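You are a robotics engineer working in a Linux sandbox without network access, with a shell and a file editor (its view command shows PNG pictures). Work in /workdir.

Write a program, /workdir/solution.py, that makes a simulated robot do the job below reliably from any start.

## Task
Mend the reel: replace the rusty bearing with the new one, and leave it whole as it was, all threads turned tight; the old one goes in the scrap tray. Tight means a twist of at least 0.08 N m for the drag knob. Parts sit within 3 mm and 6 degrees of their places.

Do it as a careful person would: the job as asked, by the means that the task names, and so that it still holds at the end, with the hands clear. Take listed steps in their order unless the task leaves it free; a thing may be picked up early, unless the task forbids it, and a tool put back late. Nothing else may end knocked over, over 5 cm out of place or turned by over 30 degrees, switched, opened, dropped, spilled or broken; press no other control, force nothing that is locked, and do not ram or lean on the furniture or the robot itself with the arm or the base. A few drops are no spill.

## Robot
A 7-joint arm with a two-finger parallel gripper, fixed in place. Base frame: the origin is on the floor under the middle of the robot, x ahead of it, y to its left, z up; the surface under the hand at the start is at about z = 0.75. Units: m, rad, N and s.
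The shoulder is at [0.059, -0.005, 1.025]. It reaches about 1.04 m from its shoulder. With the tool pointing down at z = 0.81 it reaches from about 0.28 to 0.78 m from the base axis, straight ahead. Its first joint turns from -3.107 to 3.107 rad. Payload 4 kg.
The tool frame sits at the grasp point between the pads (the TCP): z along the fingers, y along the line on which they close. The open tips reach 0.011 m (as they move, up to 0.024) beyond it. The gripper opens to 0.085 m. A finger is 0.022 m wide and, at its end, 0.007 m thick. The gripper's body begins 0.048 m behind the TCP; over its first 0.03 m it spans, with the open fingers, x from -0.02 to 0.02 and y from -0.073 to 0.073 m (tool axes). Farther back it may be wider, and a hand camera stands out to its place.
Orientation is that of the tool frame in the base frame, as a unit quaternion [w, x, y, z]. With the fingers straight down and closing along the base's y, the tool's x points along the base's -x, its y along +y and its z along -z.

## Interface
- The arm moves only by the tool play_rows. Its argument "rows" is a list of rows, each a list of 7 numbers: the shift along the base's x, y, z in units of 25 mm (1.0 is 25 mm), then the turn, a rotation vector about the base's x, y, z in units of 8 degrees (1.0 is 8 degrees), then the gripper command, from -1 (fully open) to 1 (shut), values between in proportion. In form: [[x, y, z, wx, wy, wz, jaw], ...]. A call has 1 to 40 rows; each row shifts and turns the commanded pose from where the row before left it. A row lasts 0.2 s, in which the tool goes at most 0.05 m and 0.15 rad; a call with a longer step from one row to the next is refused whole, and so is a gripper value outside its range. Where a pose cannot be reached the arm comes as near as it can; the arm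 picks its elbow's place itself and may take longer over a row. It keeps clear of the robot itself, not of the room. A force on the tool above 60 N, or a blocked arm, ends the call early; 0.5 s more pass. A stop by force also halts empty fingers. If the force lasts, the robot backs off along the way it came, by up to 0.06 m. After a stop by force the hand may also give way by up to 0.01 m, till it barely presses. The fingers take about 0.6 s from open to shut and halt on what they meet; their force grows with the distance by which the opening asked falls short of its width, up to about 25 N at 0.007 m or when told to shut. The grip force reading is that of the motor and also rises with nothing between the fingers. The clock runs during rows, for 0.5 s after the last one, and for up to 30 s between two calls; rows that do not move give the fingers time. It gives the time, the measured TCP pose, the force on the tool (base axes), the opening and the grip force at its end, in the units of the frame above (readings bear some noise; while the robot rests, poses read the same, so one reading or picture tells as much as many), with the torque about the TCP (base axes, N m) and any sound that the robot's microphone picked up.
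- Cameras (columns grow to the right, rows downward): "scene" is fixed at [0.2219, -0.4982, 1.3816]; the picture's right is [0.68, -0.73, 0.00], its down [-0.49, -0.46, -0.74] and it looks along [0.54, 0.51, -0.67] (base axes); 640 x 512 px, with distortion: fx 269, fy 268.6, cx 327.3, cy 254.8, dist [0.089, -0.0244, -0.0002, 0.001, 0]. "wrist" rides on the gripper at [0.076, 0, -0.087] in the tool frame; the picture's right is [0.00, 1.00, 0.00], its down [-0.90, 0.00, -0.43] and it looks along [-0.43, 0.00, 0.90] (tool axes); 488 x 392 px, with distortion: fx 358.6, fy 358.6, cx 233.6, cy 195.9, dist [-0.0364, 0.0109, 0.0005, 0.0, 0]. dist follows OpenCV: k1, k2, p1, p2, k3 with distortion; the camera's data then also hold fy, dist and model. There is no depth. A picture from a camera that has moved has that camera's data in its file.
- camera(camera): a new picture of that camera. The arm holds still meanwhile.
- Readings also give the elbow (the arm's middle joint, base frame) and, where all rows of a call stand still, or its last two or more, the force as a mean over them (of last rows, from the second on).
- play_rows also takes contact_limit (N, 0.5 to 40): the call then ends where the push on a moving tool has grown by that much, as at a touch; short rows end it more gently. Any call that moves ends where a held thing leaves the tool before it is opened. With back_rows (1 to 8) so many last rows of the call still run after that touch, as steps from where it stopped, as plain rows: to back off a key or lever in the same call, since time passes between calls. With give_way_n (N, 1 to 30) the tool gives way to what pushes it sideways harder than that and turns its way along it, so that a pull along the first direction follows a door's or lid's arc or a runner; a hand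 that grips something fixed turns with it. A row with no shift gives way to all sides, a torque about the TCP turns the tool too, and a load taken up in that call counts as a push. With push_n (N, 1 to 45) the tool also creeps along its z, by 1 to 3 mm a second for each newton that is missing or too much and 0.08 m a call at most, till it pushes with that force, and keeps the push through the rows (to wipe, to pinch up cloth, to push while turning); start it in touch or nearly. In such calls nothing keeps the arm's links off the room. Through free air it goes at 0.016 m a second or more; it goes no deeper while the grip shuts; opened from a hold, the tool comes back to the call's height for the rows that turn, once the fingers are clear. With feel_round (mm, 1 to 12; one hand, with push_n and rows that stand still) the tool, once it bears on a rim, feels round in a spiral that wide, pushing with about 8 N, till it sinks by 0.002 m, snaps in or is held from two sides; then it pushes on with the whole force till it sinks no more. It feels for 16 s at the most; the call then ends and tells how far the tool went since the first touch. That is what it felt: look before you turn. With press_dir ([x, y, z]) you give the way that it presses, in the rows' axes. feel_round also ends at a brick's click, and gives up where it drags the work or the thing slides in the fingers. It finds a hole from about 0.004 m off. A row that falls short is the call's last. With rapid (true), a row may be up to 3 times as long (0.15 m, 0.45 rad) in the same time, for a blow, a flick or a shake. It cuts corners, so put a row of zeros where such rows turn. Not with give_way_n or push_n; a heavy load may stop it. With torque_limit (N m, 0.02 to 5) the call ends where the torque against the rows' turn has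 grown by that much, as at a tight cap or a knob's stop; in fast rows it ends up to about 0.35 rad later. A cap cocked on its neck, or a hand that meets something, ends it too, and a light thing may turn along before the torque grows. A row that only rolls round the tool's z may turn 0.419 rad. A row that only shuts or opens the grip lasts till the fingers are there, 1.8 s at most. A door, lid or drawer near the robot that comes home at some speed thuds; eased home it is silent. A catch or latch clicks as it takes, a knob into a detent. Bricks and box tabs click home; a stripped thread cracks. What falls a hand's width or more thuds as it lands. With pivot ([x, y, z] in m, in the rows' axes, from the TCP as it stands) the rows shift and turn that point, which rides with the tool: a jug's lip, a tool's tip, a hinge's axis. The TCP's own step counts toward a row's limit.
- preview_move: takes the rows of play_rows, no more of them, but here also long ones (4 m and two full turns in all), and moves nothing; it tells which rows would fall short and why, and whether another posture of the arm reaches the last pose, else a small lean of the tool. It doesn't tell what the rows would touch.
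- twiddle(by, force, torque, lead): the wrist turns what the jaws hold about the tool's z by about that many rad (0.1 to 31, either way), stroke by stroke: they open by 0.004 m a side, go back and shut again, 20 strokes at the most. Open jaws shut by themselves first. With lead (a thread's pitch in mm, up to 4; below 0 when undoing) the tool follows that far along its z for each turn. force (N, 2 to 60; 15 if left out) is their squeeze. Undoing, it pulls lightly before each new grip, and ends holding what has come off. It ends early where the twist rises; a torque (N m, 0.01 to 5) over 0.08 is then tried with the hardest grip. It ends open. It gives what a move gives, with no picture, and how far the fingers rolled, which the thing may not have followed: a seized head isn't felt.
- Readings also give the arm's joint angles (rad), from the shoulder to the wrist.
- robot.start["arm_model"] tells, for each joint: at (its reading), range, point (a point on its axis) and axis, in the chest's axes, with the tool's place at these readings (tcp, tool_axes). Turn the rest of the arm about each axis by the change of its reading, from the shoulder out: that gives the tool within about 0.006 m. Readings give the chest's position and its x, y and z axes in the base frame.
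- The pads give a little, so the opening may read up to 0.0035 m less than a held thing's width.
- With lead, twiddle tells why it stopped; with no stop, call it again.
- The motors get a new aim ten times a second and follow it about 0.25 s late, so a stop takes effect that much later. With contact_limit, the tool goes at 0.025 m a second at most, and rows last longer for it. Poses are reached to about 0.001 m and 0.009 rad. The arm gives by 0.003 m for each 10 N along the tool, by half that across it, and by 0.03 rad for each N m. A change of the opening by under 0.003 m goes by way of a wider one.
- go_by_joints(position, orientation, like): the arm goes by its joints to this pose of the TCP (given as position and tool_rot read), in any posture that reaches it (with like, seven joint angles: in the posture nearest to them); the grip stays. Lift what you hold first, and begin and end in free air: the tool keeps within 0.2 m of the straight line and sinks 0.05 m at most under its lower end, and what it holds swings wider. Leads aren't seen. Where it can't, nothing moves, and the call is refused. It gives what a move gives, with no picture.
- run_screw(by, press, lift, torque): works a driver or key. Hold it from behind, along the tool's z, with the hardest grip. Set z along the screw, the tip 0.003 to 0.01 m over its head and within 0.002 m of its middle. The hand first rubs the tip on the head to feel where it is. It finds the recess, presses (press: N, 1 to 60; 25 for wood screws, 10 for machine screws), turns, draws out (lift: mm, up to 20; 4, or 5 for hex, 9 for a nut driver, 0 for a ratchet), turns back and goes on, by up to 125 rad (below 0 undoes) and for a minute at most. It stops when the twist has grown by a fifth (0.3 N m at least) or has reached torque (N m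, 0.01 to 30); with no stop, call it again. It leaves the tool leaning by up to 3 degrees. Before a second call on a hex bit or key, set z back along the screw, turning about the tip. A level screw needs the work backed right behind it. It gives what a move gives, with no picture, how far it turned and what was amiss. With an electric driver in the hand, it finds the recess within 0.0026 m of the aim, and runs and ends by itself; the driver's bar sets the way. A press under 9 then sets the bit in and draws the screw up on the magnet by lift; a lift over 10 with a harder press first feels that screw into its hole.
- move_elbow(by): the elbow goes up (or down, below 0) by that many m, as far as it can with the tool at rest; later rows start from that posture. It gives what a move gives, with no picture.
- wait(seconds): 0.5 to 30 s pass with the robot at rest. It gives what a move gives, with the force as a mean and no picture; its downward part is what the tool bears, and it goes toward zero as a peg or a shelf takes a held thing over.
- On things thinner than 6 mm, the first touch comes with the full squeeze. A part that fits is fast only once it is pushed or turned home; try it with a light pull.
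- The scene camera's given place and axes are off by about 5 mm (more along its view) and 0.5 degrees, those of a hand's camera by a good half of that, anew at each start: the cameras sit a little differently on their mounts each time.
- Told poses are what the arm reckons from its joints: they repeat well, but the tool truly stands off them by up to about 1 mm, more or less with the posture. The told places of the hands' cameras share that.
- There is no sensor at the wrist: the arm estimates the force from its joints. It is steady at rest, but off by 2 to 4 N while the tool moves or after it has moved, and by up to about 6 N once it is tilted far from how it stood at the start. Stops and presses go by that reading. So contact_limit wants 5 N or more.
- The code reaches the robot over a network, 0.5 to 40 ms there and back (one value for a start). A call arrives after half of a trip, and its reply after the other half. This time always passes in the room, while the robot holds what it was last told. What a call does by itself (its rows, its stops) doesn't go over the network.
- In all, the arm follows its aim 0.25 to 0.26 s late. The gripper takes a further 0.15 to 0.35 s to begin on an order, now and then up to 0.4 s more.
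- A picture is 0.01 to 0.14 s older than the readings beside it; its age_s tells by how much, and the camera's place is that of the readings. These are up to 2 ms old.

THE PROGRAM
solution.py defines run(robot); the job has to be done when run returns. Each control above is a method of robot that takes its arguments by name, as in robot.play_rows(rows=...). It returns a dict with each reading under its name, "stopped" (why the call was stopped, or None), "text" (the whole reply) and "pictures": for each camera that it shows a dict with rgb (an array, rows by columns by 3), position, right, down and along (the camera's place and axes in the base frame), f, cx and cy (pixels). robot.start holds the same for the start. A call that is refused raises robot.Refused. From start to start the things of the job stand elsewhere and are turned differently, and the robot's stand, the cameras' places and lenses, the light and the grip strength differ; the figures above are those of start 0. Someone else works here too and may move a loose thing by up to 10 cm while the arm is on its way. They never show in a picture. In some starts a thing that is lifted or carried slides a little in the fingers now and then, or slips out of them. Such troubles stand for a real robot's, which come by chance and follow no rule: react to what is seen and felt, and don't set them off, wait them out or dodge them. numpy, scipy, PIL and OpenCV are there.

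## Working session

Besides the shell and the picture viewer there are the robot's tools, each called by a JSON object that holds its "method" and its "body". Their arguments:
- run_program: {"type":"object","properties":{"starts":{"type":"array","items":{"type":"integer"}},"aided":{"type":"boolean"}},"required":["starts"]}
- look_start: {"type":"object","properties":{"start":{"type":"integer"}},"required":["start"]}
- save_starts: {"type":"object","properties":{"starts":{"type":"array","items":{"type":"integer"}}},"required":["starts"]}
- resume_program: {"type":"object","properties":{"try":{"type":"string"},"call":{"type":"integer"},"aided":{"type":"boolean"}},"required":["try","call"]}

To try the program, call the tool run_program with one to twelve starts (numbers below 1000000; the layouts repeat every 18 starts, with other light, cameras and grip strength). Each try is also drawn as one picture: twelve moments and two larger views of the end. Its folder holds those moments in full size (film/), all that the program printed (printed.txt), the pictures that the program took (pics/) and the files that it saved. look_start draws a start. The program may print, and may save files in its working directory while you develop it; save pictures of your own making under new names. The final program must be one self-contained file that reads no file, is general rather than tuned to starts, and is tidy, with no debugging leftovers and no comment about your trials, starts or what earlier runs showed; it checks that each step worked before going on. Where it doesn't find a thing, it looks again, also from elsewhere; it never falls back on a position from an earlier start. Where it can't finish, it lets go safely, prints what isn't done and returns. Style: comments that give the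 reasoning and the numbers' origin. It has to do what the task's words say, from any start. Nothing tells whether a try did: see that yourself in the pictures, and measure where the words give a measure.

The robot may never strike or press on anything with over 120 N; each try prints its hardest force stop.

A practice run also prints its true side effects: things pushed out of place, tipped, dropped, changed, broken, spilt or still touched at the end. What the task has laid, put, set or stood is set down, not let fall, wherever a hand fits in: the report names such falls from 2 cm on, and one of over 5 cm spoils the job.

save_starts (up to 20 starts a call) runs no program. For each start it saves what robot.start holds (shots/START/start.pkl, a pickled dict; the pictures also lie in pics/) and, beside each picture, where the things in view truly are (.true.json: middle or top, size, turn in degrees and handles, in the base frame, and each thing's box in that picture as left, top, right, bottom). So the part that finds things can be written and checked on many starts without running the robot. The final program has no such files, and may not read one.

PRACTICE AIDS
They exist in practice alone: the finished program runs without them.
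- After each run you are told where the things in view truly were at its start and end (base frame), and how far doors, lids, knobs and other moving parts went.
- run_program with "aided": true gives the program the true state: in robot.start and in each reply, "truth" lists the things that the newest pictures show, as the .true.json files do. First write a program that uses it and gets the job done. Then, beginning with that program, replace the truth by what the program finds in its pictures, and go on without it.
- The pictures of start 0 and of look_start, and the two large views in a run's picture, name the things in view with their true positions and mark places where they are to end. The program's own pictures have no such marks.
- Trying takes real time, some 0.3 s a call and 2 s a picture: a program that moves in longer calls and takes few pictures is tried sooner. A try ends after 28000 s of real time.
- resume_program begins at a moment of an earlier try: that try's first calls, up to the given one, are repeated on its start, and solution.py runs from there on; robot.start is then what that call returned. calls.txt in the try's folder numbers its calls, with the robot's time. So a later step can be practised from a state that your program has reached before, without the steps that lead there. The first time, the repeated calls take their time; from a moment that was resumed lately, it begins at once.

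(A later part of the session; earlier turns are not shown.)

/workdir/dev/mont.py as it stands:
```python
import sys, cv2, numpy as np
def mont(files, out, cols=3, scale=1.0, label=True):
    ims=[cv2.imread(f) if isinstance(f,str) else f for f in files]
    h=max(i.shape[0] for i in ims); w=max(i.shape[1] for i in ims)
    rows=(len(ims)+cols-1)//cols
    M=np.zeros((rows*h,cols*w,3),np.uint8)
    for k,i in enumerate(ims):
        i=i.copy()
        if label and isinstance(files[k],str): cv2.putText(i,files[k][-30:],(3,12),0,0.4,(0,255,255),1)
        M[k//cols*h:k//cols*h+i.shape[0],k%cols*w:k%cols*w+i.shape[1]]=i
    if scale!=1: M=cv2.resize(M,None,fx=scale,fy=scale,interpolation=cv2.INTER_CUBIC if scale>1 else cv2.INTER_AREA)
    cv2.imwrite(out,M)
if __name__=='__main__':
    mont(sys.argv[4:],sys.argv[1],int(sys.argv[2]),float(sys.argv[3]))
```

View /workdir/dev/m1.png

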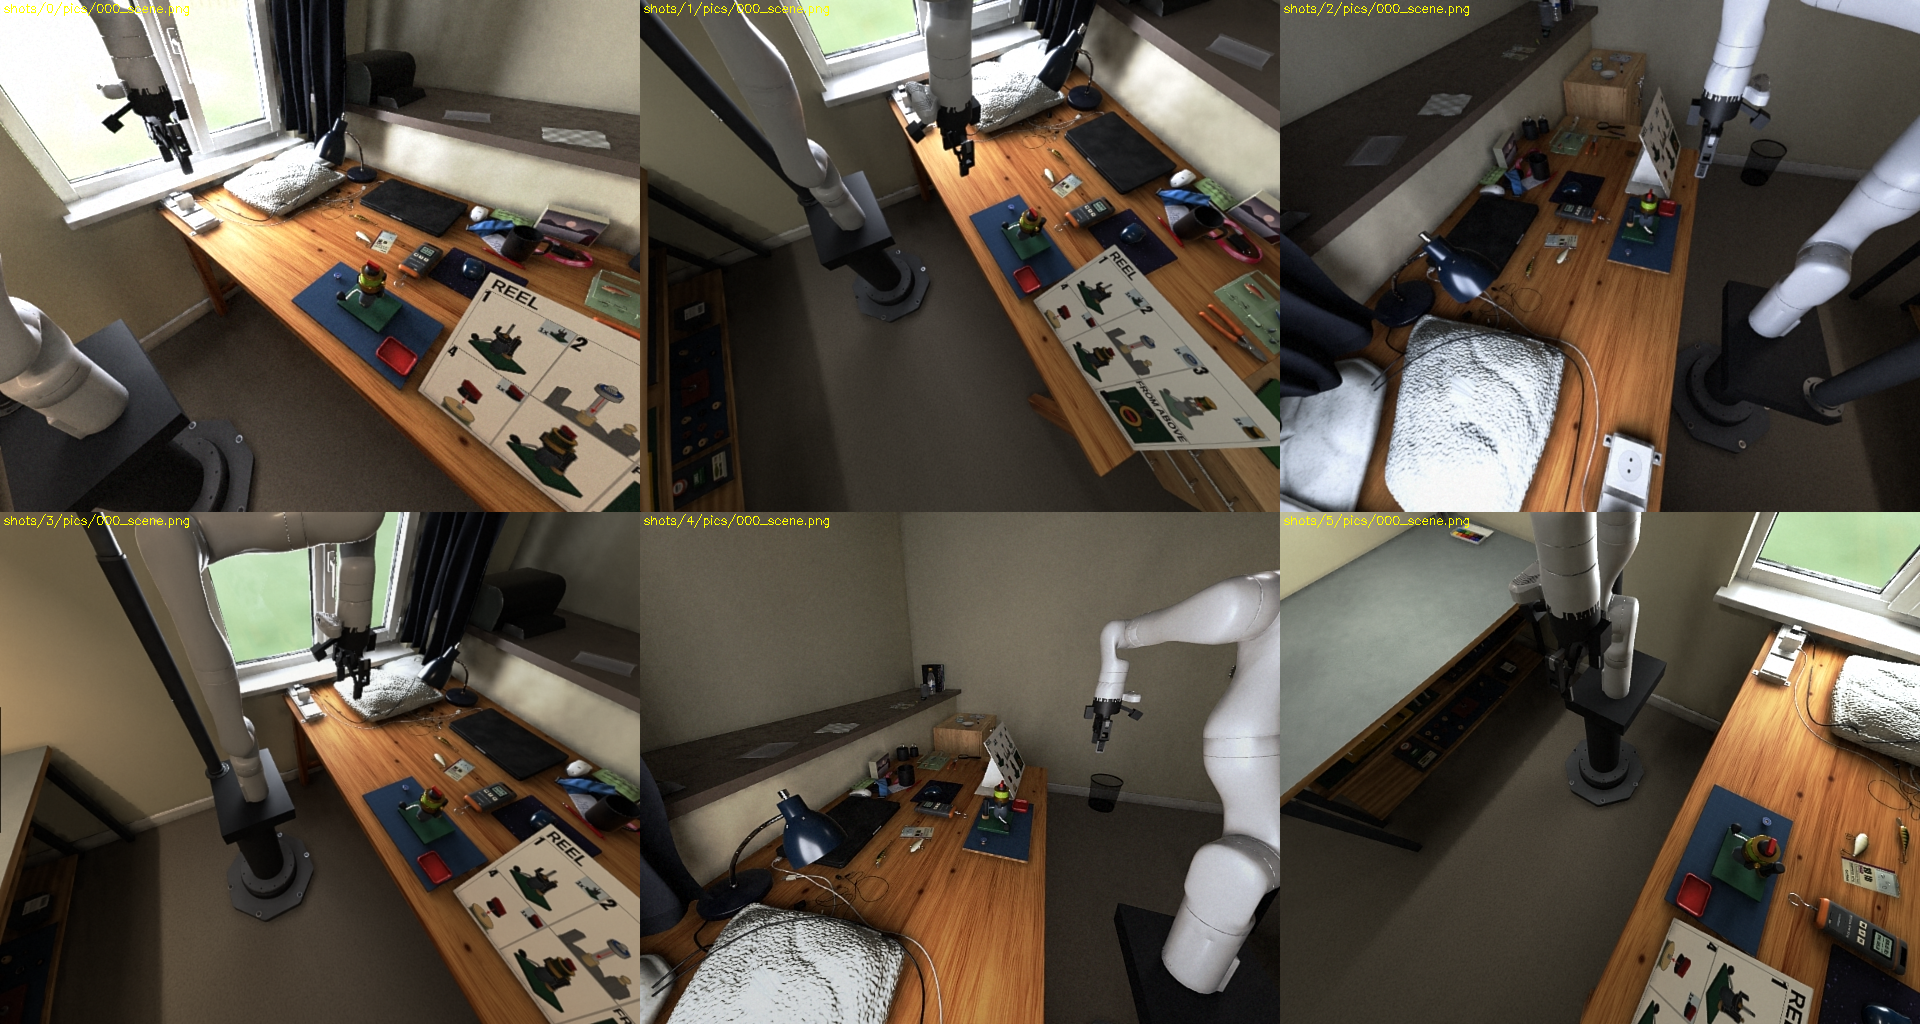

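View /workdir/dev/m2.png

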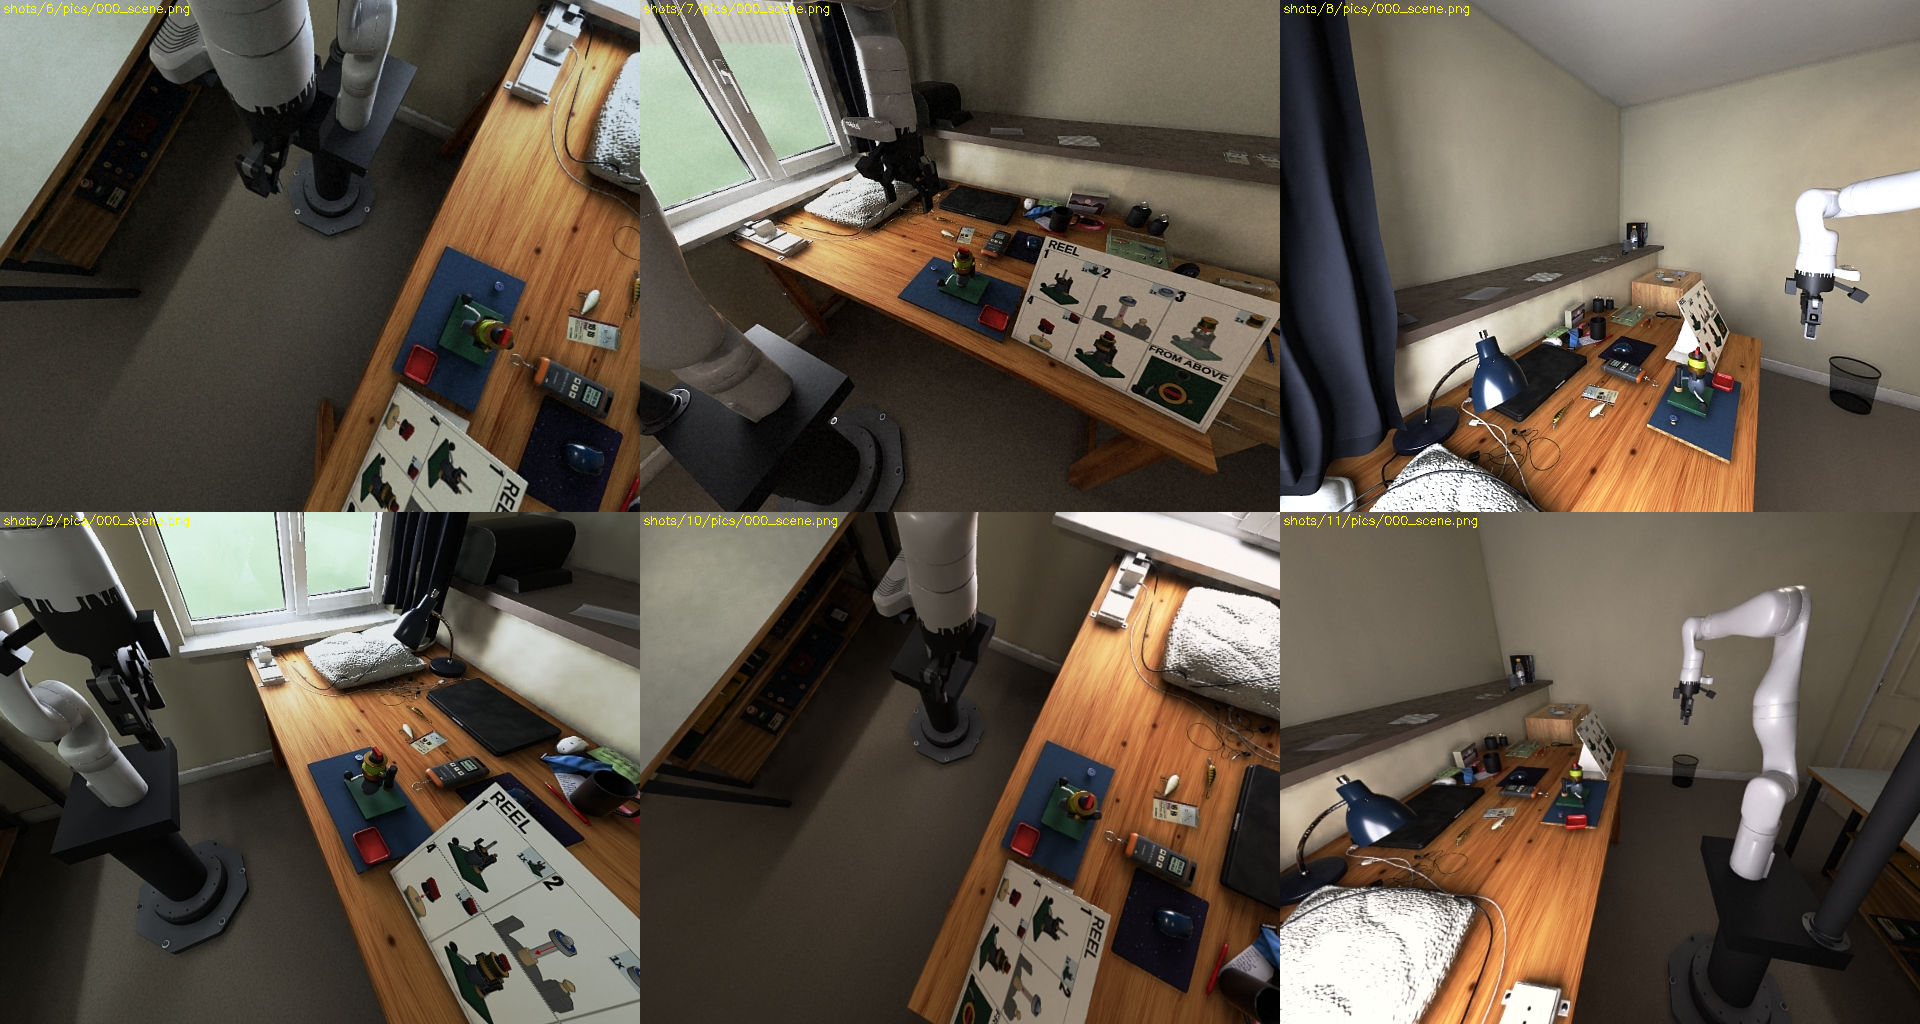

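View /workdir/dev/m3.png

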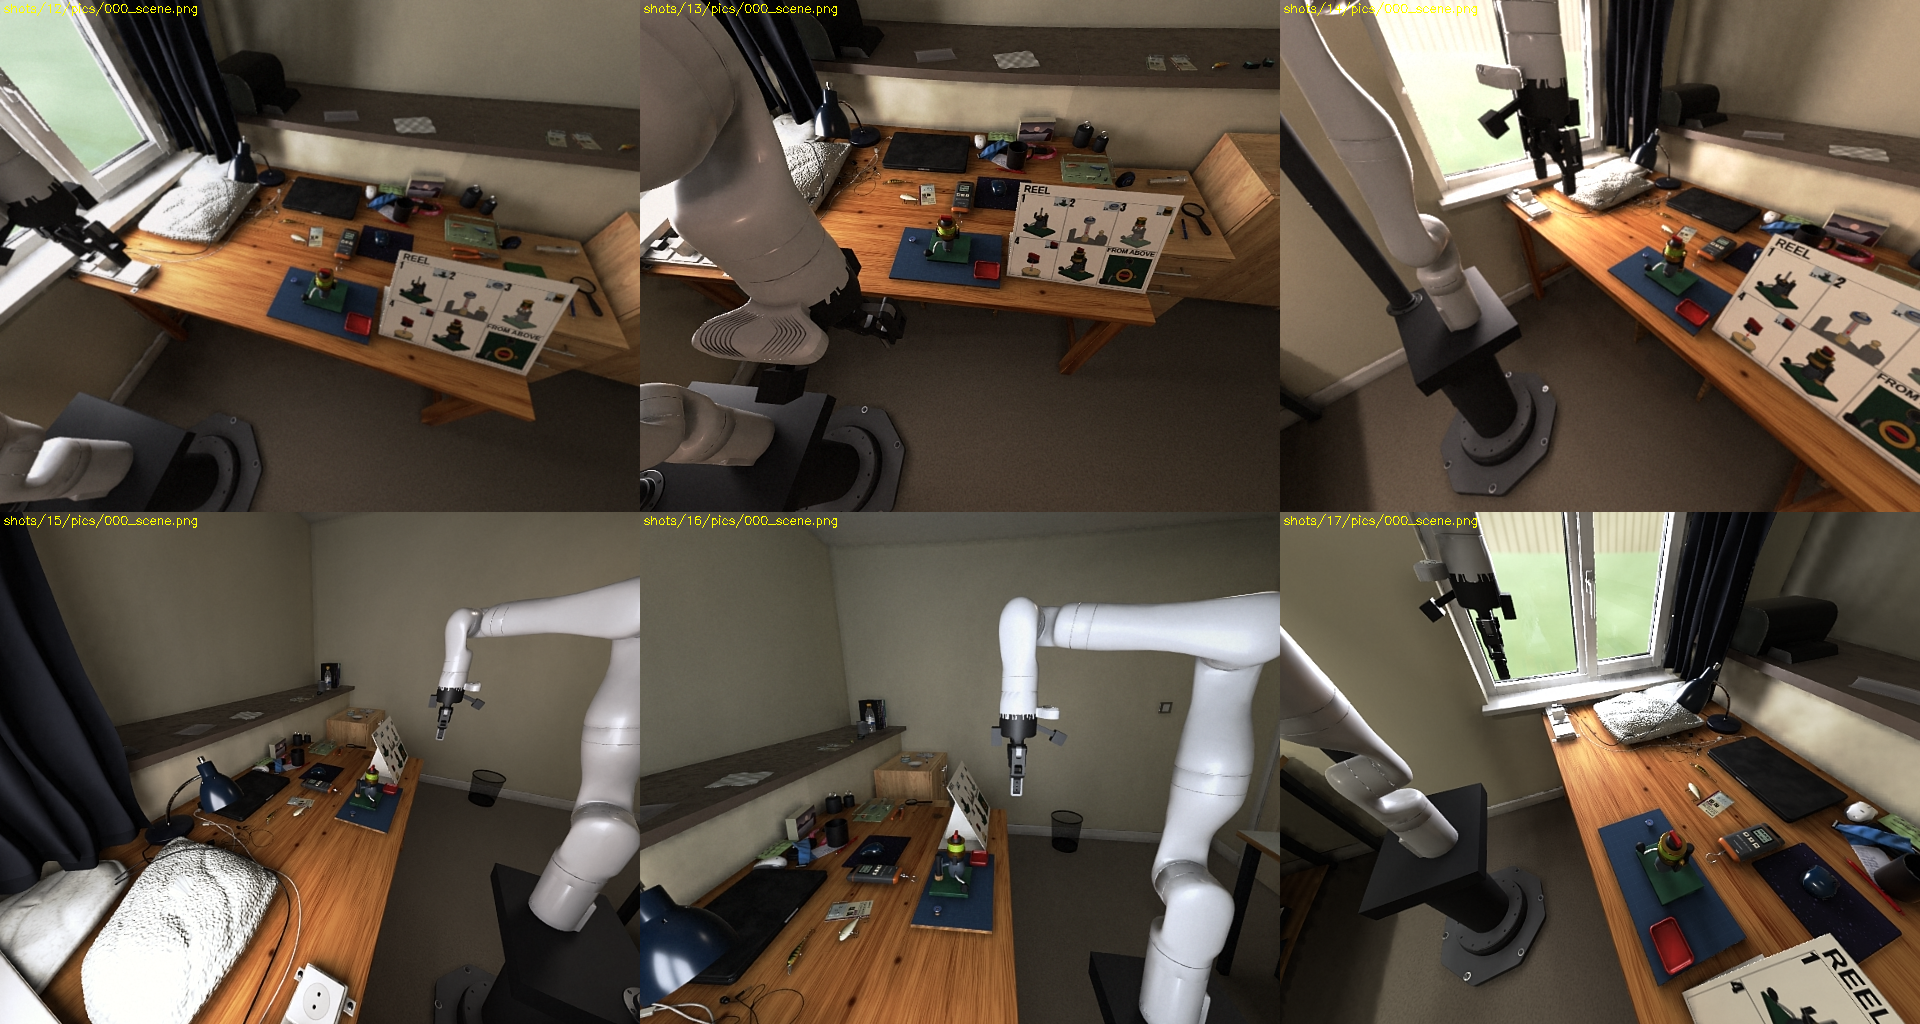

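```bash
cd /workdir; cat > dev/common.py <<'EOF'
import numpy as np, cv2, pickle
from scipy.spatial.transform import Rotation as Rot
def quat2R(q): return Rot.from_quat([q[1],q[2],q[3],q[0]]).as_matrix()
def R2quat(R):
    q=Rot.from_matrix(R).as_quat(); return [q[3],q[0],q[1],q[2]]
DOWN=np.diag([-1.,1.,-1.])
def toolR(yaw=0,pitch=0):
    return Rot.from_euler('z',yaw,degrees=True).as_matrix()@Rot.from_euler('y',pitch,degrees=True).as_matrix()@DOWN
CAM=np.array([0.076,0,-0.087]); CAMDIR=np.array([-0.4313,0,0.9022])
class Arm:
    def __init__(s,robot):
        s.r=robot; s.last=robot.start; s.p=np.array(robot.start['position']); s.R=quat2R(robot.start['tool_rot']); s.jaw=-1
    def sync(s):
        s.p=np.array(s.last['position']); s.R=quat2R(s.last['tool_rot'])
    def move(s,p=None,R=None,jaw=None,step=0.035,rstep=0.12,hold=0,**kw):
        p=s.p if p is None else np.array(p,float); R=s.R if R is None else R
        if jaw is not None: s.jaw=jaw
        d=p-s.p; w=Rot.from_matrix(R@s.R.T).as_rotvec()
        n=max(1,int(np.ceil(max(np.linalg.norm(d)/step,np.linalg.norm(w)/rstep))))
        rows=[[*(d/n/0.025),*(np.degrees(w)/n/8),s.jaw]]*n+[[0,0,0,0,0,0,s.jaw]]*hold
        rows=[[float(v) for v in r] for r in rows]
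        for i in range(0,len(rows),40):
            s.last=s.r.play_rows(rows=rows[i:i+40],**kw)
            if s.last['stopped']: break
        s.p=p; s.R=R
        if s.last['stopped']: s.sync()
        return s.last
    def look(s,target,dist,yaw=0,pitch=0):
        R=toolR(yaw,pitch); c=np.array(target)-R@CAMDIR*dist
        s.move(c-R@CAM,R)
        return s.r.camera(camera='wrist')
def truth(r,name):
    for t in r['truth']:
        if t['name']==name: return t
EOF
cat dev/common.py > solution.py; cat >> solution.py <<'EOF'
def run(robot):
    a=Arm(robot)
    print(robot.start['truth'])
    k=np.array(truth(robot.start,'drag knob')['centre'])
    r=a.look(k-[0,0,0.1],0.40,0,25); print(r['text']); print(r.keys()); print(a.last['text']); print(a.last.keys(), a.last.get('pictures',{}).keys())
    r=a.look(k,0.16,0,0); print(a.last['text'])
    r=a.look(k-[0,0,0.03],0.20,0,-30); print(a.last['text'])
    a.move([k[0]-0.1,k[1],1.1],toolR(0,0))
    r=a.look(k-[0,0,0.03],0.20,-90,-30); print(a.last['text'])
    a.move([k[0]-0.1,k[1],1.1],toolR(0,0))
    r=a.look(k+[0,0,0],0.18,0,25); print(a.last['text'])
    a.move([k[0]-0.1,k[1],1.1],toolR(0,0))
    for dy in (-0.32,-0.48,-0.62):
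      for z in (0.98,0.86):
        r=a.look([k[0]-0.06,k[1]+dy,z],0.25,0,-30); print(a.last['text'])
    print(r['truth'])
EOF
```

```text
(no output)
```

{"method": "run_program", "body": {"starts": [0], "aided": true}}

```text
start 0: the program ran to its end; ended at 29 s after 25 calls; force stops 0; side effects: none; picture: runs/002_start0/film.png
truly, at the start (base frame, m): new bearing middle [0.66, -0.135, 0.771], turned -90.0 degrees; reel spool middle [0.625, -0.27, 0.89], turned -90.0 degrees; drag knob middle [0.625, -0.27, 0.927], turned -90.0 degrees; scrap tray top [0.56, -0.405, 0.764], turned -90.0 degrees
truly, at the end (base frame, m): new bearing middle [0.66, -0.135, 0.771], turned -90.0 degrees; reel spool middle [0.625, -0.27, 0.89], turned -90.0 degrees; drag knob middle [0.625, -0.27, 0.927], turned -90.0 degrees; scrap tray top [0.56, -0.405, 0.764], turned -90.0 degrees; scrap tray middle [0.56, -0.405, 0.768], turned -90.0 degrees; fishing reel middle [0.639, -0.267, 0.842], turned -90.0 degrees; reel work board middle [0.615, -0.27, 0.761], turned -90.0 degrees; leaflet middle [0.627, -0.689, 0.883], turned -90.0 degrees
truly, parts that move: scale hook turns from -100 (shut) to 100 (open) degrees: -0.1 at the start, -0.1 to -0.1 on the way, -0.1 at the end; battery lid turns from 0 (shut) to 120 (open) degrees: -0 at the start, -0 to -0 on the way, -0 at the end; scale ring turns from -100 (shut) to 100 (open) degrees: 15.1 at the start, 15.1 to 15.1 on the way, 15.1 at the end; load stem slides from -1 (shut) to 6 (open) mm: -0 at the start, -0 to -0 on the way, -0 at the end; battery lid catch turns from 0 (shut) to 30 (open) degrees: -0 at the start, -0 to -0 on the way, -0 at the end
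1 (row 1: joint 7 at its end (1 is at the shoulder); short by 0.009 m and 0.017 rad)
joints allow a turn about the tool's z of: [6.109, 0.0]
chest position: [0.0002, -0.0001, 1.0248]
chest axes: [[1.0, 0.0, 0.0], [0.0, 1.0, 0.0], [0.0, 0.0, 1.0]]
time_s: 27.7
position: [0.3663, -0.3953, 0.9922]
tool_rot: [0.352, 0.012, 0.936, 0.0]
contact_force: [-2.9, -0.1, -0.5]
wrist_torque: [0.19, -0.4, 0.28]
opening: 0.0851
finger_force: 0.0
joint angles: [-1.613, 1.775, -2.656, 1.831, 1.613, 1.95, 3.06]
elbow: [0.0249, -0.412, 0.9429]
out of reach, approached as far as the arm can: row 1 (row 1: joint 7 at its end (1 is at the shoulder); short by 0.029 m and 0.0 rad)
joints allow a turn about the tool's z of: [6.109, 0.0]
chest position: [0.0002, -0.0001, 1.0248]
chest axes: [[1.0, 0.0, 0.0], [0.0, 1.0, 0.0], [0.0, 0.0, 1.0]]
time_s: 28.5
position: [0.3663, -0.3947, 0.9847]
tool_rot: [0.35, 0.013, 0.937, 0.004]
contact_force: [-0.5, -0.1, -0.6]
wrist_torque: [0.07, -0.06, 0.26]
opening: 0.0851
finger_force: 0.0
joint angles: [-1.616, 1.787, -2.646, 1.834, 1.614, 1.946, 3.06]
elbow: [0.024, -0.4101, 0.9379]
out of reach, approached as far as the arm can: row 1 (row 1: joint 7 at its end (1 is at the shoulder); short by 0.023 m and 0.0 rad)
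joints allow a turn about the tool's z of: [6.109, 0.0]
chest position: [0.0002, -0.0001, 1.0248]
chest axes: [[1.0, 0.0, 0.0], [0.0, 1.0, 0.0], [0.0, 0.0, 1.0]]
[{'name': 'new bearing', 'centre': [0.66, -0.135, 0.771], 'size': [0.022, 0.021, 0.007], 'yaw': -90.0, 'tilt': 0, 'foot_top_z': [0.768, 0.775]}, {'name': 'reel spool', 'centre': [0.625, -0.27, 0.89], 'size': [0.058, 0.058, 0.048], 'yaw': -90.0, 'tilt': 0, 'foot_top_z': [0.866, 0.914]}, {'name': 'drag knob', 'centre': [0.625, -0.27, 0.927], 'size': [0.036, 0.034, 0.026], 'yaw': -90.0, 'tilt': 0, 'foot_top_z': [0.914, 0.94]}, {'name': 'scrap tray', 'top': [0.56, -0.405, 0.764], 'size': [0.068, 0.052], 'yaw': -90.0}, {'name': 'scrap tray', 'centre': [0.56, -0.405, 0.768], 'size': [0.08, 0.064, 0.016], 'yaw': -90.0, 'tilt': 0, 'foot_top_z': [0.76, 0.776]}, {'name': 'fishing reel', 'centre': [0.639, -0.267, 0.842], 'size': [0.147, 0.122, 0.164], 'yaw': -90.0, 'tilt': 0, 'foot_top_z': [0.76, 0.924]}, {'name': 'reel work board', 'centre': [0.615, -0.27, 0.761], 'size': [0.36, 0.22, 0.022], 'yaw': -90.0, 'tilt': 0, 'foot_top_z': [0.75, 0.772]}, {'name': 'leaflet', 'centre': [0.627, -0.689, 0.883], 'size': [0.42, 0.193, 0.265], 'yaw': -90.0, 'tilt': 0, 'foot_top_z': [0.75, 1.015]}]
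```

```bash
cd /workdir; ls runs/002_start0 runs/002_start0/pics; cat runs/002_start0/calls.txt | cut -c1-200; cat runs/002_start0/printed.txt | cut -c1-250 | head -90
```

```text
runs/002_start0:
calls.txt
film
film.png
pics
printed.txt
solution.py

runs/002_start0/pics:
000_scene.json
000_scene.png
000_wrist.json
000_wrist.png
002_wrist.json
002_wrist.png
005_wrist.json
005_wrist.png
007_wrist.json
007_wrist.png
011_wrist.json
011_wrist.png
014_wrist.json
014_wrist.png
019_wrist.json
019_wrist.png
021_wrist.json
021_wrist.png
023_wrist.json
023_wrist.png
025_wrist.json
025_wrist.png
027_wrist.json
027_wrist.png
030_wrist.json
030_wrist.png
1 2.9 s play_rows
2 3.0 s camera
3 5.3 s play_rows
4 5.3 s camera
5 7.3 s play_rows
6 7.3 s camera
7 9.4 s play_rows
8 12.8 s play_rows
9 12.9 s camera
10 16.2 s play_rows
11 17.8 s play_rows
12 17.9 s camera
13 19.5 s play_rows
14 23.1 s play_rows
15 23.2 s camera
16 25.1 s play_rows
17 25.1 s camera
18 25.9 s play_rows
19 25.9 s camera
20 26.9 s play_rows
21 27.0 s camera
22 27.7 s play_rows
23 27.8 s camera
24 28.5 s play_rows
25 28.6 s camera
[{'name': 'new bearing', 'centre': [0.66, -0.135, 0.771], 'size': [0.022, 0.021, 0.007], 'yaw': -90.0, 'tilt': 0, 'foot_top_z': [0.768, 0.775]}, {'name': 'reel spool', 'centre': [0.625, -0.27, 0.89], 'size': [0.058, 0.058, 0.048], 'yaw': -90.0, 'tilt
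taken
dict_keys(['stopped', 'text', 'taken', 'truth', 'pictures'])
time_s: 2.9
position: [0.5531, -0.0761, 1.1148]
tool_rot: [-0.117, -0.001, 0.993, 0.0]
contact_force: [0.1, 0.9, -0.7]
wrist_torque: [-0.24, -0.08, 0.03]
opening: 0.0851
finger_force: 0.0
joint angles: [-0.356, 0.745, -0.695, 0.684, 0.443, 2.049, 3.063]
elbow: [0.3222, -0.1049, 1.3371]
out of reach, approached as far as the arm can: row 8 (row 8: joint 6, 7 at its end (1 is at the shoulder); short by 0.011 m and 0.017 rad)
joints allow a turn about the tool's z of: [6.283, 0.0]
chest position: [0.0002, -0.0001, 1.0248]
chest axes: [[1.0, 0.0, 0.0], [0.0, 1.0, 0.0], [0.0, 0.0, 1.0]]
dict_keys(['stopped', 'text', 'time_s', 'position', 'tool_rot', 'contact_force', 'wrist_torque', 'opening', 'finger_force', 'joint angles', 'elbow', 'out of reach, approached as far as the arm can', "joints allow a turn about the tool's z of", 'chest
time_s: 5.3
position: [0.5317, -0.0756, 0.9828]
tool_rot: [0.099, 0.002, 0.995, 0.0]
contact_force: [-1.0, 0.5, -0.5]
wrist_torque: [0.02, -0.03, -0.01]
opening: 0.0851
finger_force: 0.1
joint angles: [-0.935, 0.614, -1.211, 1.67, 0.684, 1.101, 2.712]
elbow: [0.1928, -0.1969, 1.3718]
joints allow a turn about the tool's z of: [6.283, -0.698]
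chest position: [0.0002, -0.0001, 1.0248]
chest axes: [[1.0, 0.0, 0.0], [0.0, 1.0, 0.0], [0.0, 0.0, 1.0]]
time_s: 7.3
position: [0.469, -0.0765, 0.9715]
tool_rot: [0.353, 0.001, 0.936, -0.002]
contact_force: [-1.5, 0.0, -1.5]
wrist_torque: [0.03, -0.27, 0.23]
opening: 0.0851
finger_force: 0.1
joint angles: [-1.518, 0.209, -1.295, 2.379, 0.951, 0.01, 2.494]
elbow: [0.0541, -0.0821, 1.4379]
joints allow a turn about the tool's z of: [6.283, -2.618]
chest position: [0.0002, -0.0001, 1.0248]
chest axes: [[1.0, 0.0, 0.0], [0.0, 1.0, 0.0], [0.0, 0.0, 1.0]]
time_s: 12.8
position: [0.524, -0.02, 0.9711]
tool_rot: [0.252, 0.662, 0.66, -0.249]
contact_force: [0.1, -1.3, -2.3]
wrist_torque: [-0.36, -0.22, 0.19]
opening: 0.0851
finger_force: 0.0
joint angles: [0.026, 0.674, -0.586, 1.538, 0.934, 1.578, 0.712]
elbow: [0.32, 0.0002, 1.3561]
joints allow a turn about the tool's z of: [5.585, -2.443]
chest position: [0.0002, -0.0001, 1.0248]
chest axes: [[1.0, 0.0, 0.0], [0.0, 1.0, 0.0], [0.0, 0.0, 1.0]]
time_s: 17.8
position: [0.5559, -0.0764, 0.9946]
tool_rot: [-0.12, 0.001, 0.993, 0.0]
contact_force: [-0.6, 0.6, -0.2]
wrist_torque: [-0.22, -0.16, 0.06]
opening: 0.0851
finger_force: 0.2
joint angles: [-0.569, 0.927, -1.159, 1.04, 0.738, 1.824, 2.786]
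elbow: [0.336, -0.1871, 1.282]
joints allow a turn about the tool's z of: [6.283, -0.349]
chest position: [0.0003, -0.0001, 1.0248]
chest axes: [[1.0, 0.0001, 0.0], [-0.0001, 1.0, 0.0], [0.0, 0.0, 1.0]]
time_s: 23.1
position: [0.3681, -0.3961, 1.0829]
tool_rot: [0.356, 0.002, 0.935, 0.0]
contact_force: [-3.0, 0.3, -1.8]
wrist_torque: [-0.08, -0.54, 0.16]
opening: 0.0851
finger_force: 0.0
joint angles: [-1.599, 1.566, -2.691, 1.655, 1.513, 1.96, 3.058]
elbow: [0.031, -0.4199, 1.0301]
joints allow a turn about the tool's z of: [6.283, 0.0]
chest position: [0.0002, -0.0001, 1.0248]
chest axes: [[1.0, 0.0, 0.0], [0.0, 1.0, 0.0], [0.0, 0.0, 1.0]]
time_s: 25.1
position: [0.367, -0.3946, 1.0117]
tool_rot: [0.354, 0.003, 0.935, 0.0]
contact_force: [-0.9, -0.2, -0.1]
wrist_torque: [0.07, -0.01, 0.24]
opening: 0.0851
finger_force: 0.1
joint angles: [-1.56, 1.751, -2.737, 1.798, 1.621, 2.021, 3.065]
elbow: [0.047, -0.415, 0.952]
out of reach, approached as far as the arm can: row 3 (row 3: joint 7 at its end (1 is at the shoulder); short by 0.019 m and 0.0 rad)
joints allow a turn about the tool's z of: [6.109, 0.0]
chest position: [0.0002, -0.0001, 1.0248]
chest axes: [[1.0, 0.0, 0.0], [0.0, 1.0, 0.0], [0.0, 0.0, 1.0]]
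```

```bash
cd /workdir; python3 dev/mont.py dev/m1.png 4 1 runs/002_start0/pics/0{02,05,07,11,14,19,21,30}_wrist.png
```

```text
(no output)
```

View /workdir/dev/m1.png

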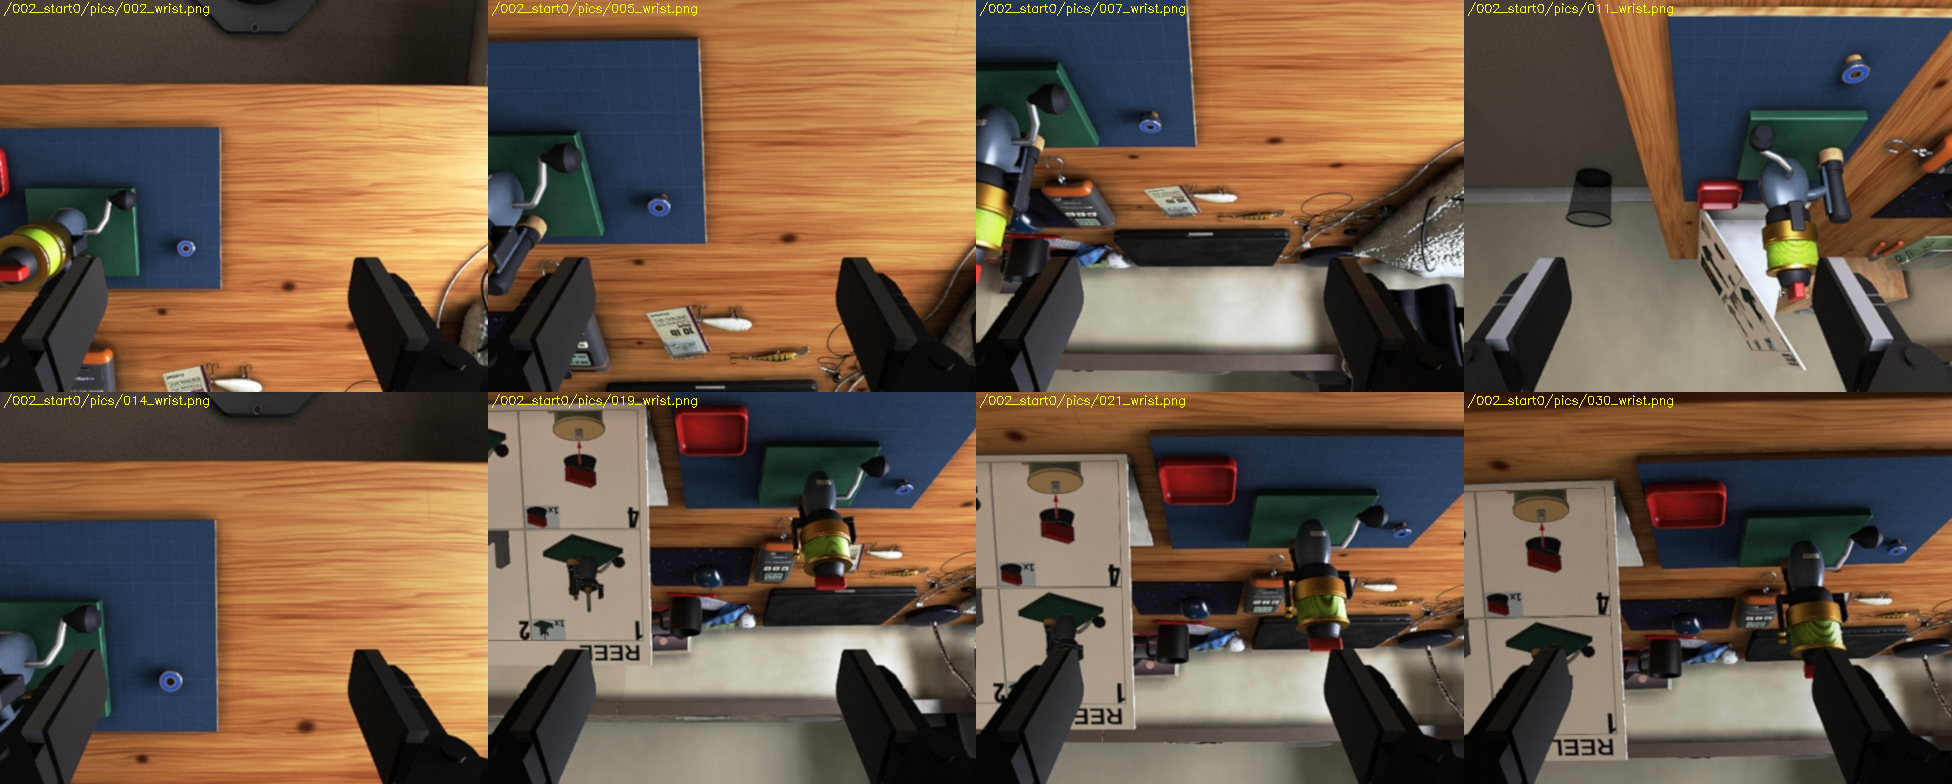

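```bash
cd /workdir; cat > dev/common.py <<'EOF'
import numpy as np, cv2, pickle
from scipy.spatial.transform import Rotation as Rot
def quat2R(q): return Rot.from_quat([q[1],q[2],q[3],q[0]]).as_matrix()
def R2quat(R):
    q=Rot.from_matrix(R).as_quat(); return [float(v) for v in (q[3],q[0],q[1],q[2])]
DOWN=np.diag([-1.,1.,-1.])
def toolR(yaw=0,pitch=0):
    return Rot.from_euler('z',yaw,degrees=True).as_matrix()@Rot.from_euler('y',pitch,degrees=True).as_matrix()@DOWN
CAM=np.array([0.076,0,-0.087]); CAMDIR=np.array([-0.4313,0,0.9022])
class Kin:
    def __init__(s,start):
        m=start['arm_model']; s.at=np.array(m['at']); s.rng=np.array(m['range']); s.pt=np.array(m['point']); s.ax=np.array(m['axis'])
        s.ax/=np.linalg.norm(s.ax,axis=1)[:,None]
        s.tcp=np.array(m['tcp']); s.R0=Rot.from_matrix(np.array(m['tool_axes']).T).as_matrix(); s.c=np.array(start['chest position'])
    def fk(s,q):
        R=np.eye(3); t=s.c.copy(); P=[];A=[]
        for i in range(7):
            P.append(R@s.pt[i]+t); A.append(R@s.ax[i])
            Ri=Rot.from_rotvec(s.ax[i]*(q[i]-s.at[i])).as_matrix()
            t=t+R@(s.pt[i]-Ri@s.pt[i]); R=R@Ri
        p=R@s.tcp+t; P=np.array(P);A=np.array(A)
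        return p,R@s.R0,np.vstack([np.cross(A,p-P).T,A.T]),P
    def ik(s,p,R,q0=None):
        az=np.arctan2(p[1],p[0]-0.06)
        yaw=np.arctan2(R[1,0],R[0,0])
        q=np.array([-az,0.6,0,1.3,0,1.2,(az-yaw+np.pi)%(2*np.pi)-np.pi]) if q0 is None else np.array(q0,float)
        for it in range(100):
            pp,RR,J,_=s.fk(q)
            e=np.r_[p-pp,Rot.from_matrix(R@RR.T).as_rotvec()]
            if np.linalg.norm(e)<1e-4: break
            dq=J.T@np.linalg.solve(J@J.T+1e-4*np.eye(6),e)
            q=np.clip(q+dq*min(1,0.3/np.abs(dq).max()),s.rng[:,0],s.rng[:,1])
        return q,np.linalg.norm(e)
class Arm:
    def __init__(s,robot):
        s.r=robot; s.last=robot.start; s.sync(); s.jaw=-1
        s.k=Kin(robot.start) if 'arm_model' in robot.start else None
    def sync(s):
        s.p=np.array(s.last['position']); s.R=quat2R(s.last['tool_rot'])
    def short(s): return any('out of reach' in k for k in s.last)
    def move(s,p=None,R=None,jaw=None,step=0.035,rstep=0.12,hold=0,**kw):
        p=s.p if p is None else np.array(p,float); R=s.R if R is None else R
        if jaw is not None: s.jaw=jaw
        d=p-s.p; w=Rot.from_matrix(R@s.R.T).as_rotvec()
        n=max(1,int(np.ceil(max(np.linalg.norm(d)/step,np.linalg.norm(w)/rstep))))
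        rows=[[*(d/n/0.025),*(np.degrees(w)/n/8),s.jaw]]*n+[[0,0,0,0,0,0,s.jaw]]*hold
        rows=[[float(v) for v in r] for r in rows]
        for i in range(0,len(rows),40):
            s.last=s.r.play_rows(rows=rows[i:i+40],**kw)
            if s.last['stopped'] or s.short(): break
        s.p=p; s.R=R
        if s.last['stopped'] or s.short(): s.sync()
        return s.last
    def joints(s,p,R):
        q,e=s.k.ik(np.array(p),R); print('ik',np.round(q,2),e)
        s.last=s.r.go_by_joints(position=[float(v) for v in p],orientation=R2quat(R),like=[float(v) for v in q]); s.sync()
    def look(s,target,dist,yaw=0,pitch=0,joints=False):
        R=toolR(yaw,pitch); c=np.array(target)-R@CAMDIR*dist
        (s.joints if joints else s.move)(c-R@CAM,R)
        return s.r.camera(camera='wrist')
    def show(s,tag=''):
        l=s.last
        print(tag,'|',' | '.join(x for x in l['text'].split('\n') if not x.startswith(('chest','elbow'))))
def truth(r,name):
    for t in r['truth']:
        if t['name']==name: return t
EOF
python3 - <<'EOF'
import sys; sys.path.insert(0,'/workdir/dev')
from common import *
d=pickle.load(open('/workdir/shots/0/start.pkl','rb')); k=Kin(d)
for i in (1,4,12,17):
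    e=pickle.load(open(f'/workdir/shots/{i}/start.pkl','rb')); p,R,_,_=k.fk(e['joint angles']); print(p-e['position'], Rot.from_matrix(R@quat2R(e['tool_rot']).T).as_rotvec())
for yaw in (0,45,90,135,180,-135,-90,-45):
    print(yaw,k.ik(np.array([0.625,-0.27,0.93]),toolR(yaw)))
EOF
cat dev/common.py > solution.py; cat >> solution.py <<'EOF'
def run(robot):
    a=Arm(robot)
    k=np.array(truth(robot.start,'drag knob')['centre'])
    a.joints([k[0]-0.1,k[1],1.1],toolR(0,0)); a.show()
    r=a.look(k-[0,0,0.1],0.35,0,15); a.show()
    r=a.look(k,0.16,0,0); a.show()
    r=a.look(k,0.16,0,25); a.show()
    a.move([k[0]-0.1,k[1],1.1],toolR(0,0))
    r=a.look(k-[0,0,0.04],0.20,0,-40); a.show()
    a.move([k[0]-0.1,k[1],1.1],toolR(0,0))
    r=a.look(k-[0,0,0.04],0.20,-90,-40); a.show()
    a.move([k[0]-0.1,k[1],1.1],toolR(0,0))
    for dy in (-0.32,-0.48):
      for z in (0.96,0.84):
        r=a.look([k[0]-0.03-(0.96-z)*0.4,k[1]+dy,z],0.22,0,-30); a.show()
EOF
```

```text
[ 3.17213348e-05 -3.40904353e-04  4.20646024e-04] [-0.00059028 -0.00106468 -0.00034042]
[ 0.0001538  -0.00012954  0.00027354] [-0.00128266  0.00039229 -0.00098238]
[ 0.00035118 -0.00023284 -0.00025959] [-0.00017576 -0.00018843  0.00058202]
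[1.05601102e-04 5.37088624e-05 8.21330653e-06] [-1.72768702e-03 -2.40591923e-05  8.66308076e-04]
0 (array([-0.82532063,  1.20127672, -1.47769118,  0.88463632,  1.22506079,
        1.73325682,  3.05433   ]), np.float64(0.017201930461513252))
45 (array([-0.79646406,  1.36793451, -1.90351856,  0.88843547,  1.61974028,
        1.95546902,  3.05433   ]), np.float64(0.7560158743333125))
90 (array([-0.79702844,  1.36848779, -1.90450945,  0.89039501,  1.62002505,
        1.9559268 ,  3.05433   ]), np.float64(1.5400720948511324))
135 (array([-0.28037011,  0.87041523,  0.42468594,  0.92359933, -0.32533238,
        1.4029633 , -0.16512555]), np.float64(5.827415427854461e-05))
180 (array([-0.41952002,  0.85435995,  0.0714864 ,  0.91324709, -0.05503608,
        1.37564782,  0.47714536]), np.float64(1.105645489098692e-06))
-135 (array([-0.56631674,  0.87846533, -0.30680439,  0.90317106,  0.23853347,
        1.38881999,  1.10809781]), np.float64(8.459419418966676e-05))
-90 (array([-0.69048843,  0.9425525 , -0.67507472,  0.89404392,  0.53460326,
        1.44619364,  1.74798299]), np.float64(5.211392925723509e-06))
-45 (array([-0.06450257,  1.01426877,  1.10861945,  0.93905861, -0.86343866,
        1.57737427, -3.05433   ]), np.float64(0.0010933241881427038))
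```

```bash
cd /workdir; sed -i 's/(az-yaw+np.pi)/(yaw-az+np.pi)/' dev/common.py solution.py; python3 - <<'EOF'
import sys; sys.path.insert(0,'/workdir/dev')
from common import *
d=pickle.load(open('/workdir/shots/0/start.pkl','rb')); k=Kin(d)
for yaw in (0,45,90,135,180,-135,-90,-45):
    print(yaw,k.ik(np.array([0.625,-0.27,0.93]),toolR(yaw)))
EOF
```

```text
0 (array([-0.33890222,  0.85833108,  0.27389296,  0.92036862, -0.20986616,
        1.38590792, -2.58189816]), np.float64(8.809994897898262e-05))
45 (array([-0.33899556,  0.85842886,  0.27389553,  0.92016784, -0.20988212,
        1.38600929, -1.796443  ]), np.float64(8.836562109928729e-05))
90 (array([-0.33904924,  0.85858976,  0.27388549,  0.91983538, -0.20989755,
        1.38617585, -1.01106281]), np.float64(8.864389012122786e-05))
135 (array([-0.33903184,  0.85871953,  0.27386874,  0.91956596, -0.20990342,
        1.38631005, -0.22574703]), np.float64(8.877136786803267e-05))
180 (array([-0.33895355,  0.85874214,  0.27385508,  0.91951747, -0.20989629,
        1.38633323,  0.55955261]), np.float64(8.867271597111502e-05))
-135 (array([-0.33886021,  0.85864433,  0.27385252,  0.91971834, -0.20988033,
        1.38623181,  1.34489381]), np.float64(8.840610703010805e-05))
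-90 (array([-0.33880651,  0.85848342,  0.27386255,  0.92005084, -0.2098649 ,
        1.38606523,  2.13030992]), np.float64(8.812837969040896e-05))
-45 (array([-0.33882391,  0.85835368,  0.2738793 ,  0.92032017, -0.20985903,
        1.38593109,  2.91579044]), np.float64(8.800183876583581e-05))
```

{"method": "run_program", "body": {"starts": [0], "aided": true}}

```text
start 0: the program ran to its end; ended at 40 s after 22 calls; force stops 0; side effects: none; picture: runs/003_start0/film.png
truly, at the start (base frame, m): new bearing middle [0.66, -0.135, 0.771], turned -90.0 degrees; reel spool middle [0.625, -0.27, 0.89], turned -90.0 degrees; drag knob middle [0.625, -0.27, 0.927], turned -90.0 degrees; scrap tray top [0.56, -0.405, 0.764], turned -90.0 degrees
truly, at the end (base frame, m): new bearing middle [0.66, -0.135, 0.771], turned -90.0 degrees; reel spool middle [0.625, -0.27, 0.89], turned -90.0 degrees; drag knob middle [0.625, -0.27, 0.927], turned -90.0 degrees; scrap tray top [0.56, -0.405, 0.764], turned -90.0 degrees; leaflet middle [0.627, -0.689, 0.883], turned -90.0 degrees; scrap tray middle [0.56, -0.405, 0.768], turned -90.0 degrees; fishing reel middle [0.639, -0.267, 0.842], turned -90.0 degrees
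truly, parts that move: scale hook turns from -100 (shut) to 100 (open) degrees: -0.1 at the start, -0.1 to -0.1 on the way, -0.1 at the end; battery lid turns from 0 (shut) to 120 (open) degrees: -0 at the start, -0 to -0 on the way, -0 at the end; load stem slides from -1 (shut) to 6 (open) mm: -0 at the start, -0 to -0 on the way, -0 at the end; scale power button slides from 0 (shut) to 2 (open) mm: -0 at the start, -0 to -0 on the way, -0 at the end; scale zero button slides from 0 (shut) to 2 (open) mm: -0 at the start, -0 to -0 on the way, -0 at the end; scale unit button slides from 0 (shut) to 2 (open) mm: -0 at the start, -0 to -0 on the way, -0 at the end; scale ring turns from -100 (shut) to 100 (open) degrees: 15.1 at the start, 15.1 to 15.1 on the way, 15.1 at the end; battery lid catch turns from 0 (shut) to 30 (open) degrees: -0 at the start, -0 to -0 on the way, -0 at the end
003 m and 0.052 rad) | joints allow a turn about the tool's z of: [0.349, -5.76]
 | time_s: 24.0 | position: [0.5563, -0.2704, 0.9511] | tool_rot: [0.34, 0.004, 0.94, -0.003] | contact_force: [-1.7, -0.4, 0.2] | wrist_torque: [0.04, -0.23, 0.16] | opening: 0.0851 | finger_force: 0.1 | joint angles: [-1.018, 0.464, -0.387, 1.901, -0.806, 0.361, -1.733] | joints allow a turn about the tool's z of: [1.571, -6.283]
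 | time_s: 29.6 | position: [0.5962, -0.2219, 0.9939] | tool_rot: [0.182, 0.502, 0.826, -0.182] | contact_force: [0.5, -0.1, -1.6] | wrist_torque: [-0.26, -0.18, 0.17] | opening: 0.0851 | finger_force: 0.0 | joint angles: [0.346, 1.524, 2.377, 1.457, -1.506, 1.864, -3.061] | out of reach, approached as far as the arm can: row 11 (row 11: joint 7 at its end (1 is at the shoulder); short by 0.005 m and 0.035 rad) | joints allow a turn about the tool's z of: [0.0, -6.109]
 | time_s: 34.9 | position: [0.5233, -0.5889, 1.0477] | tool_rot: [0.255, -0.002, 0.967, 0.002] | contact_force: [-0.3, -0.4, -0.2] | wrist_torque: [0.15, -0.07, 0.17] | opening: 0.0851 | finger_force: 0.1 | joint angles: [-0.967, 1.066, 0.949, 0.3, -1.335, 1.686, -2.021] | joints allow a turn about the tool's z of: [1.047, -5.061]
 | time_s: 36.3 | position: [0.4759, -0.5899, 0.9272] | tool_rot: [0.261, -0.002, 0.965, -0.002] | contact_force: [-1.0, -0.8, -1.1] | wrist_torque: [0.2, -0.03, 0.22] | opening: 0.0851 | finger_force: 0.0 | joint angles: [-0.822, 1.063, 0.983, 0.908, -1.346, 1.482, -1.552] | joints allow a turn about the tool's z of: [1.396, -4.712]
 | time_s: 38.4 | position: [0.492, -0.648, 0.9706] | tool_rot: [0.26, -0.001, 0.966, -0.003] | contact_force: [-1.5, -1.2, -0.7] | wrist_torque: [0.12, -0.31, 0.23] | opening: 0.0851 | finger_force: 0.1 | joint angles: [-1.145, 1.251, 0.974, 0.042, -1.443, 1.637, -2.047] | out of reach, approached as far as the arm can: row 3 (row 3: joint 4 at its end (1 is at the shoulder); short by 0.028 m and 0.0 rad) | joints allow a turn about the tool's z of: [1.047, -5.061]
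 | time_s: 39.8 | position: [0.4904, -0.6509, 0.969] | tool_rot: [0.26, 0.003, 0.966, -0.004] | contact_force: [-1.2, -0.6, -0.4] | wrist_torque: [0.12, -0.11, 0.23] | opening: 0.0851 | finger_force: 0.1 | joint angles: [-1.15, 1.257, 0.974, 0.033, -1.443, 1.632, -2.054] | out of reach, approached as far as the arm can: row 1 (row 1: joint 4 at its end (1 is at the shoulder); short by 0.024 m and 0.0 rad) | joints allow a turn about the tool's z of: [1.047, -5.061]
```

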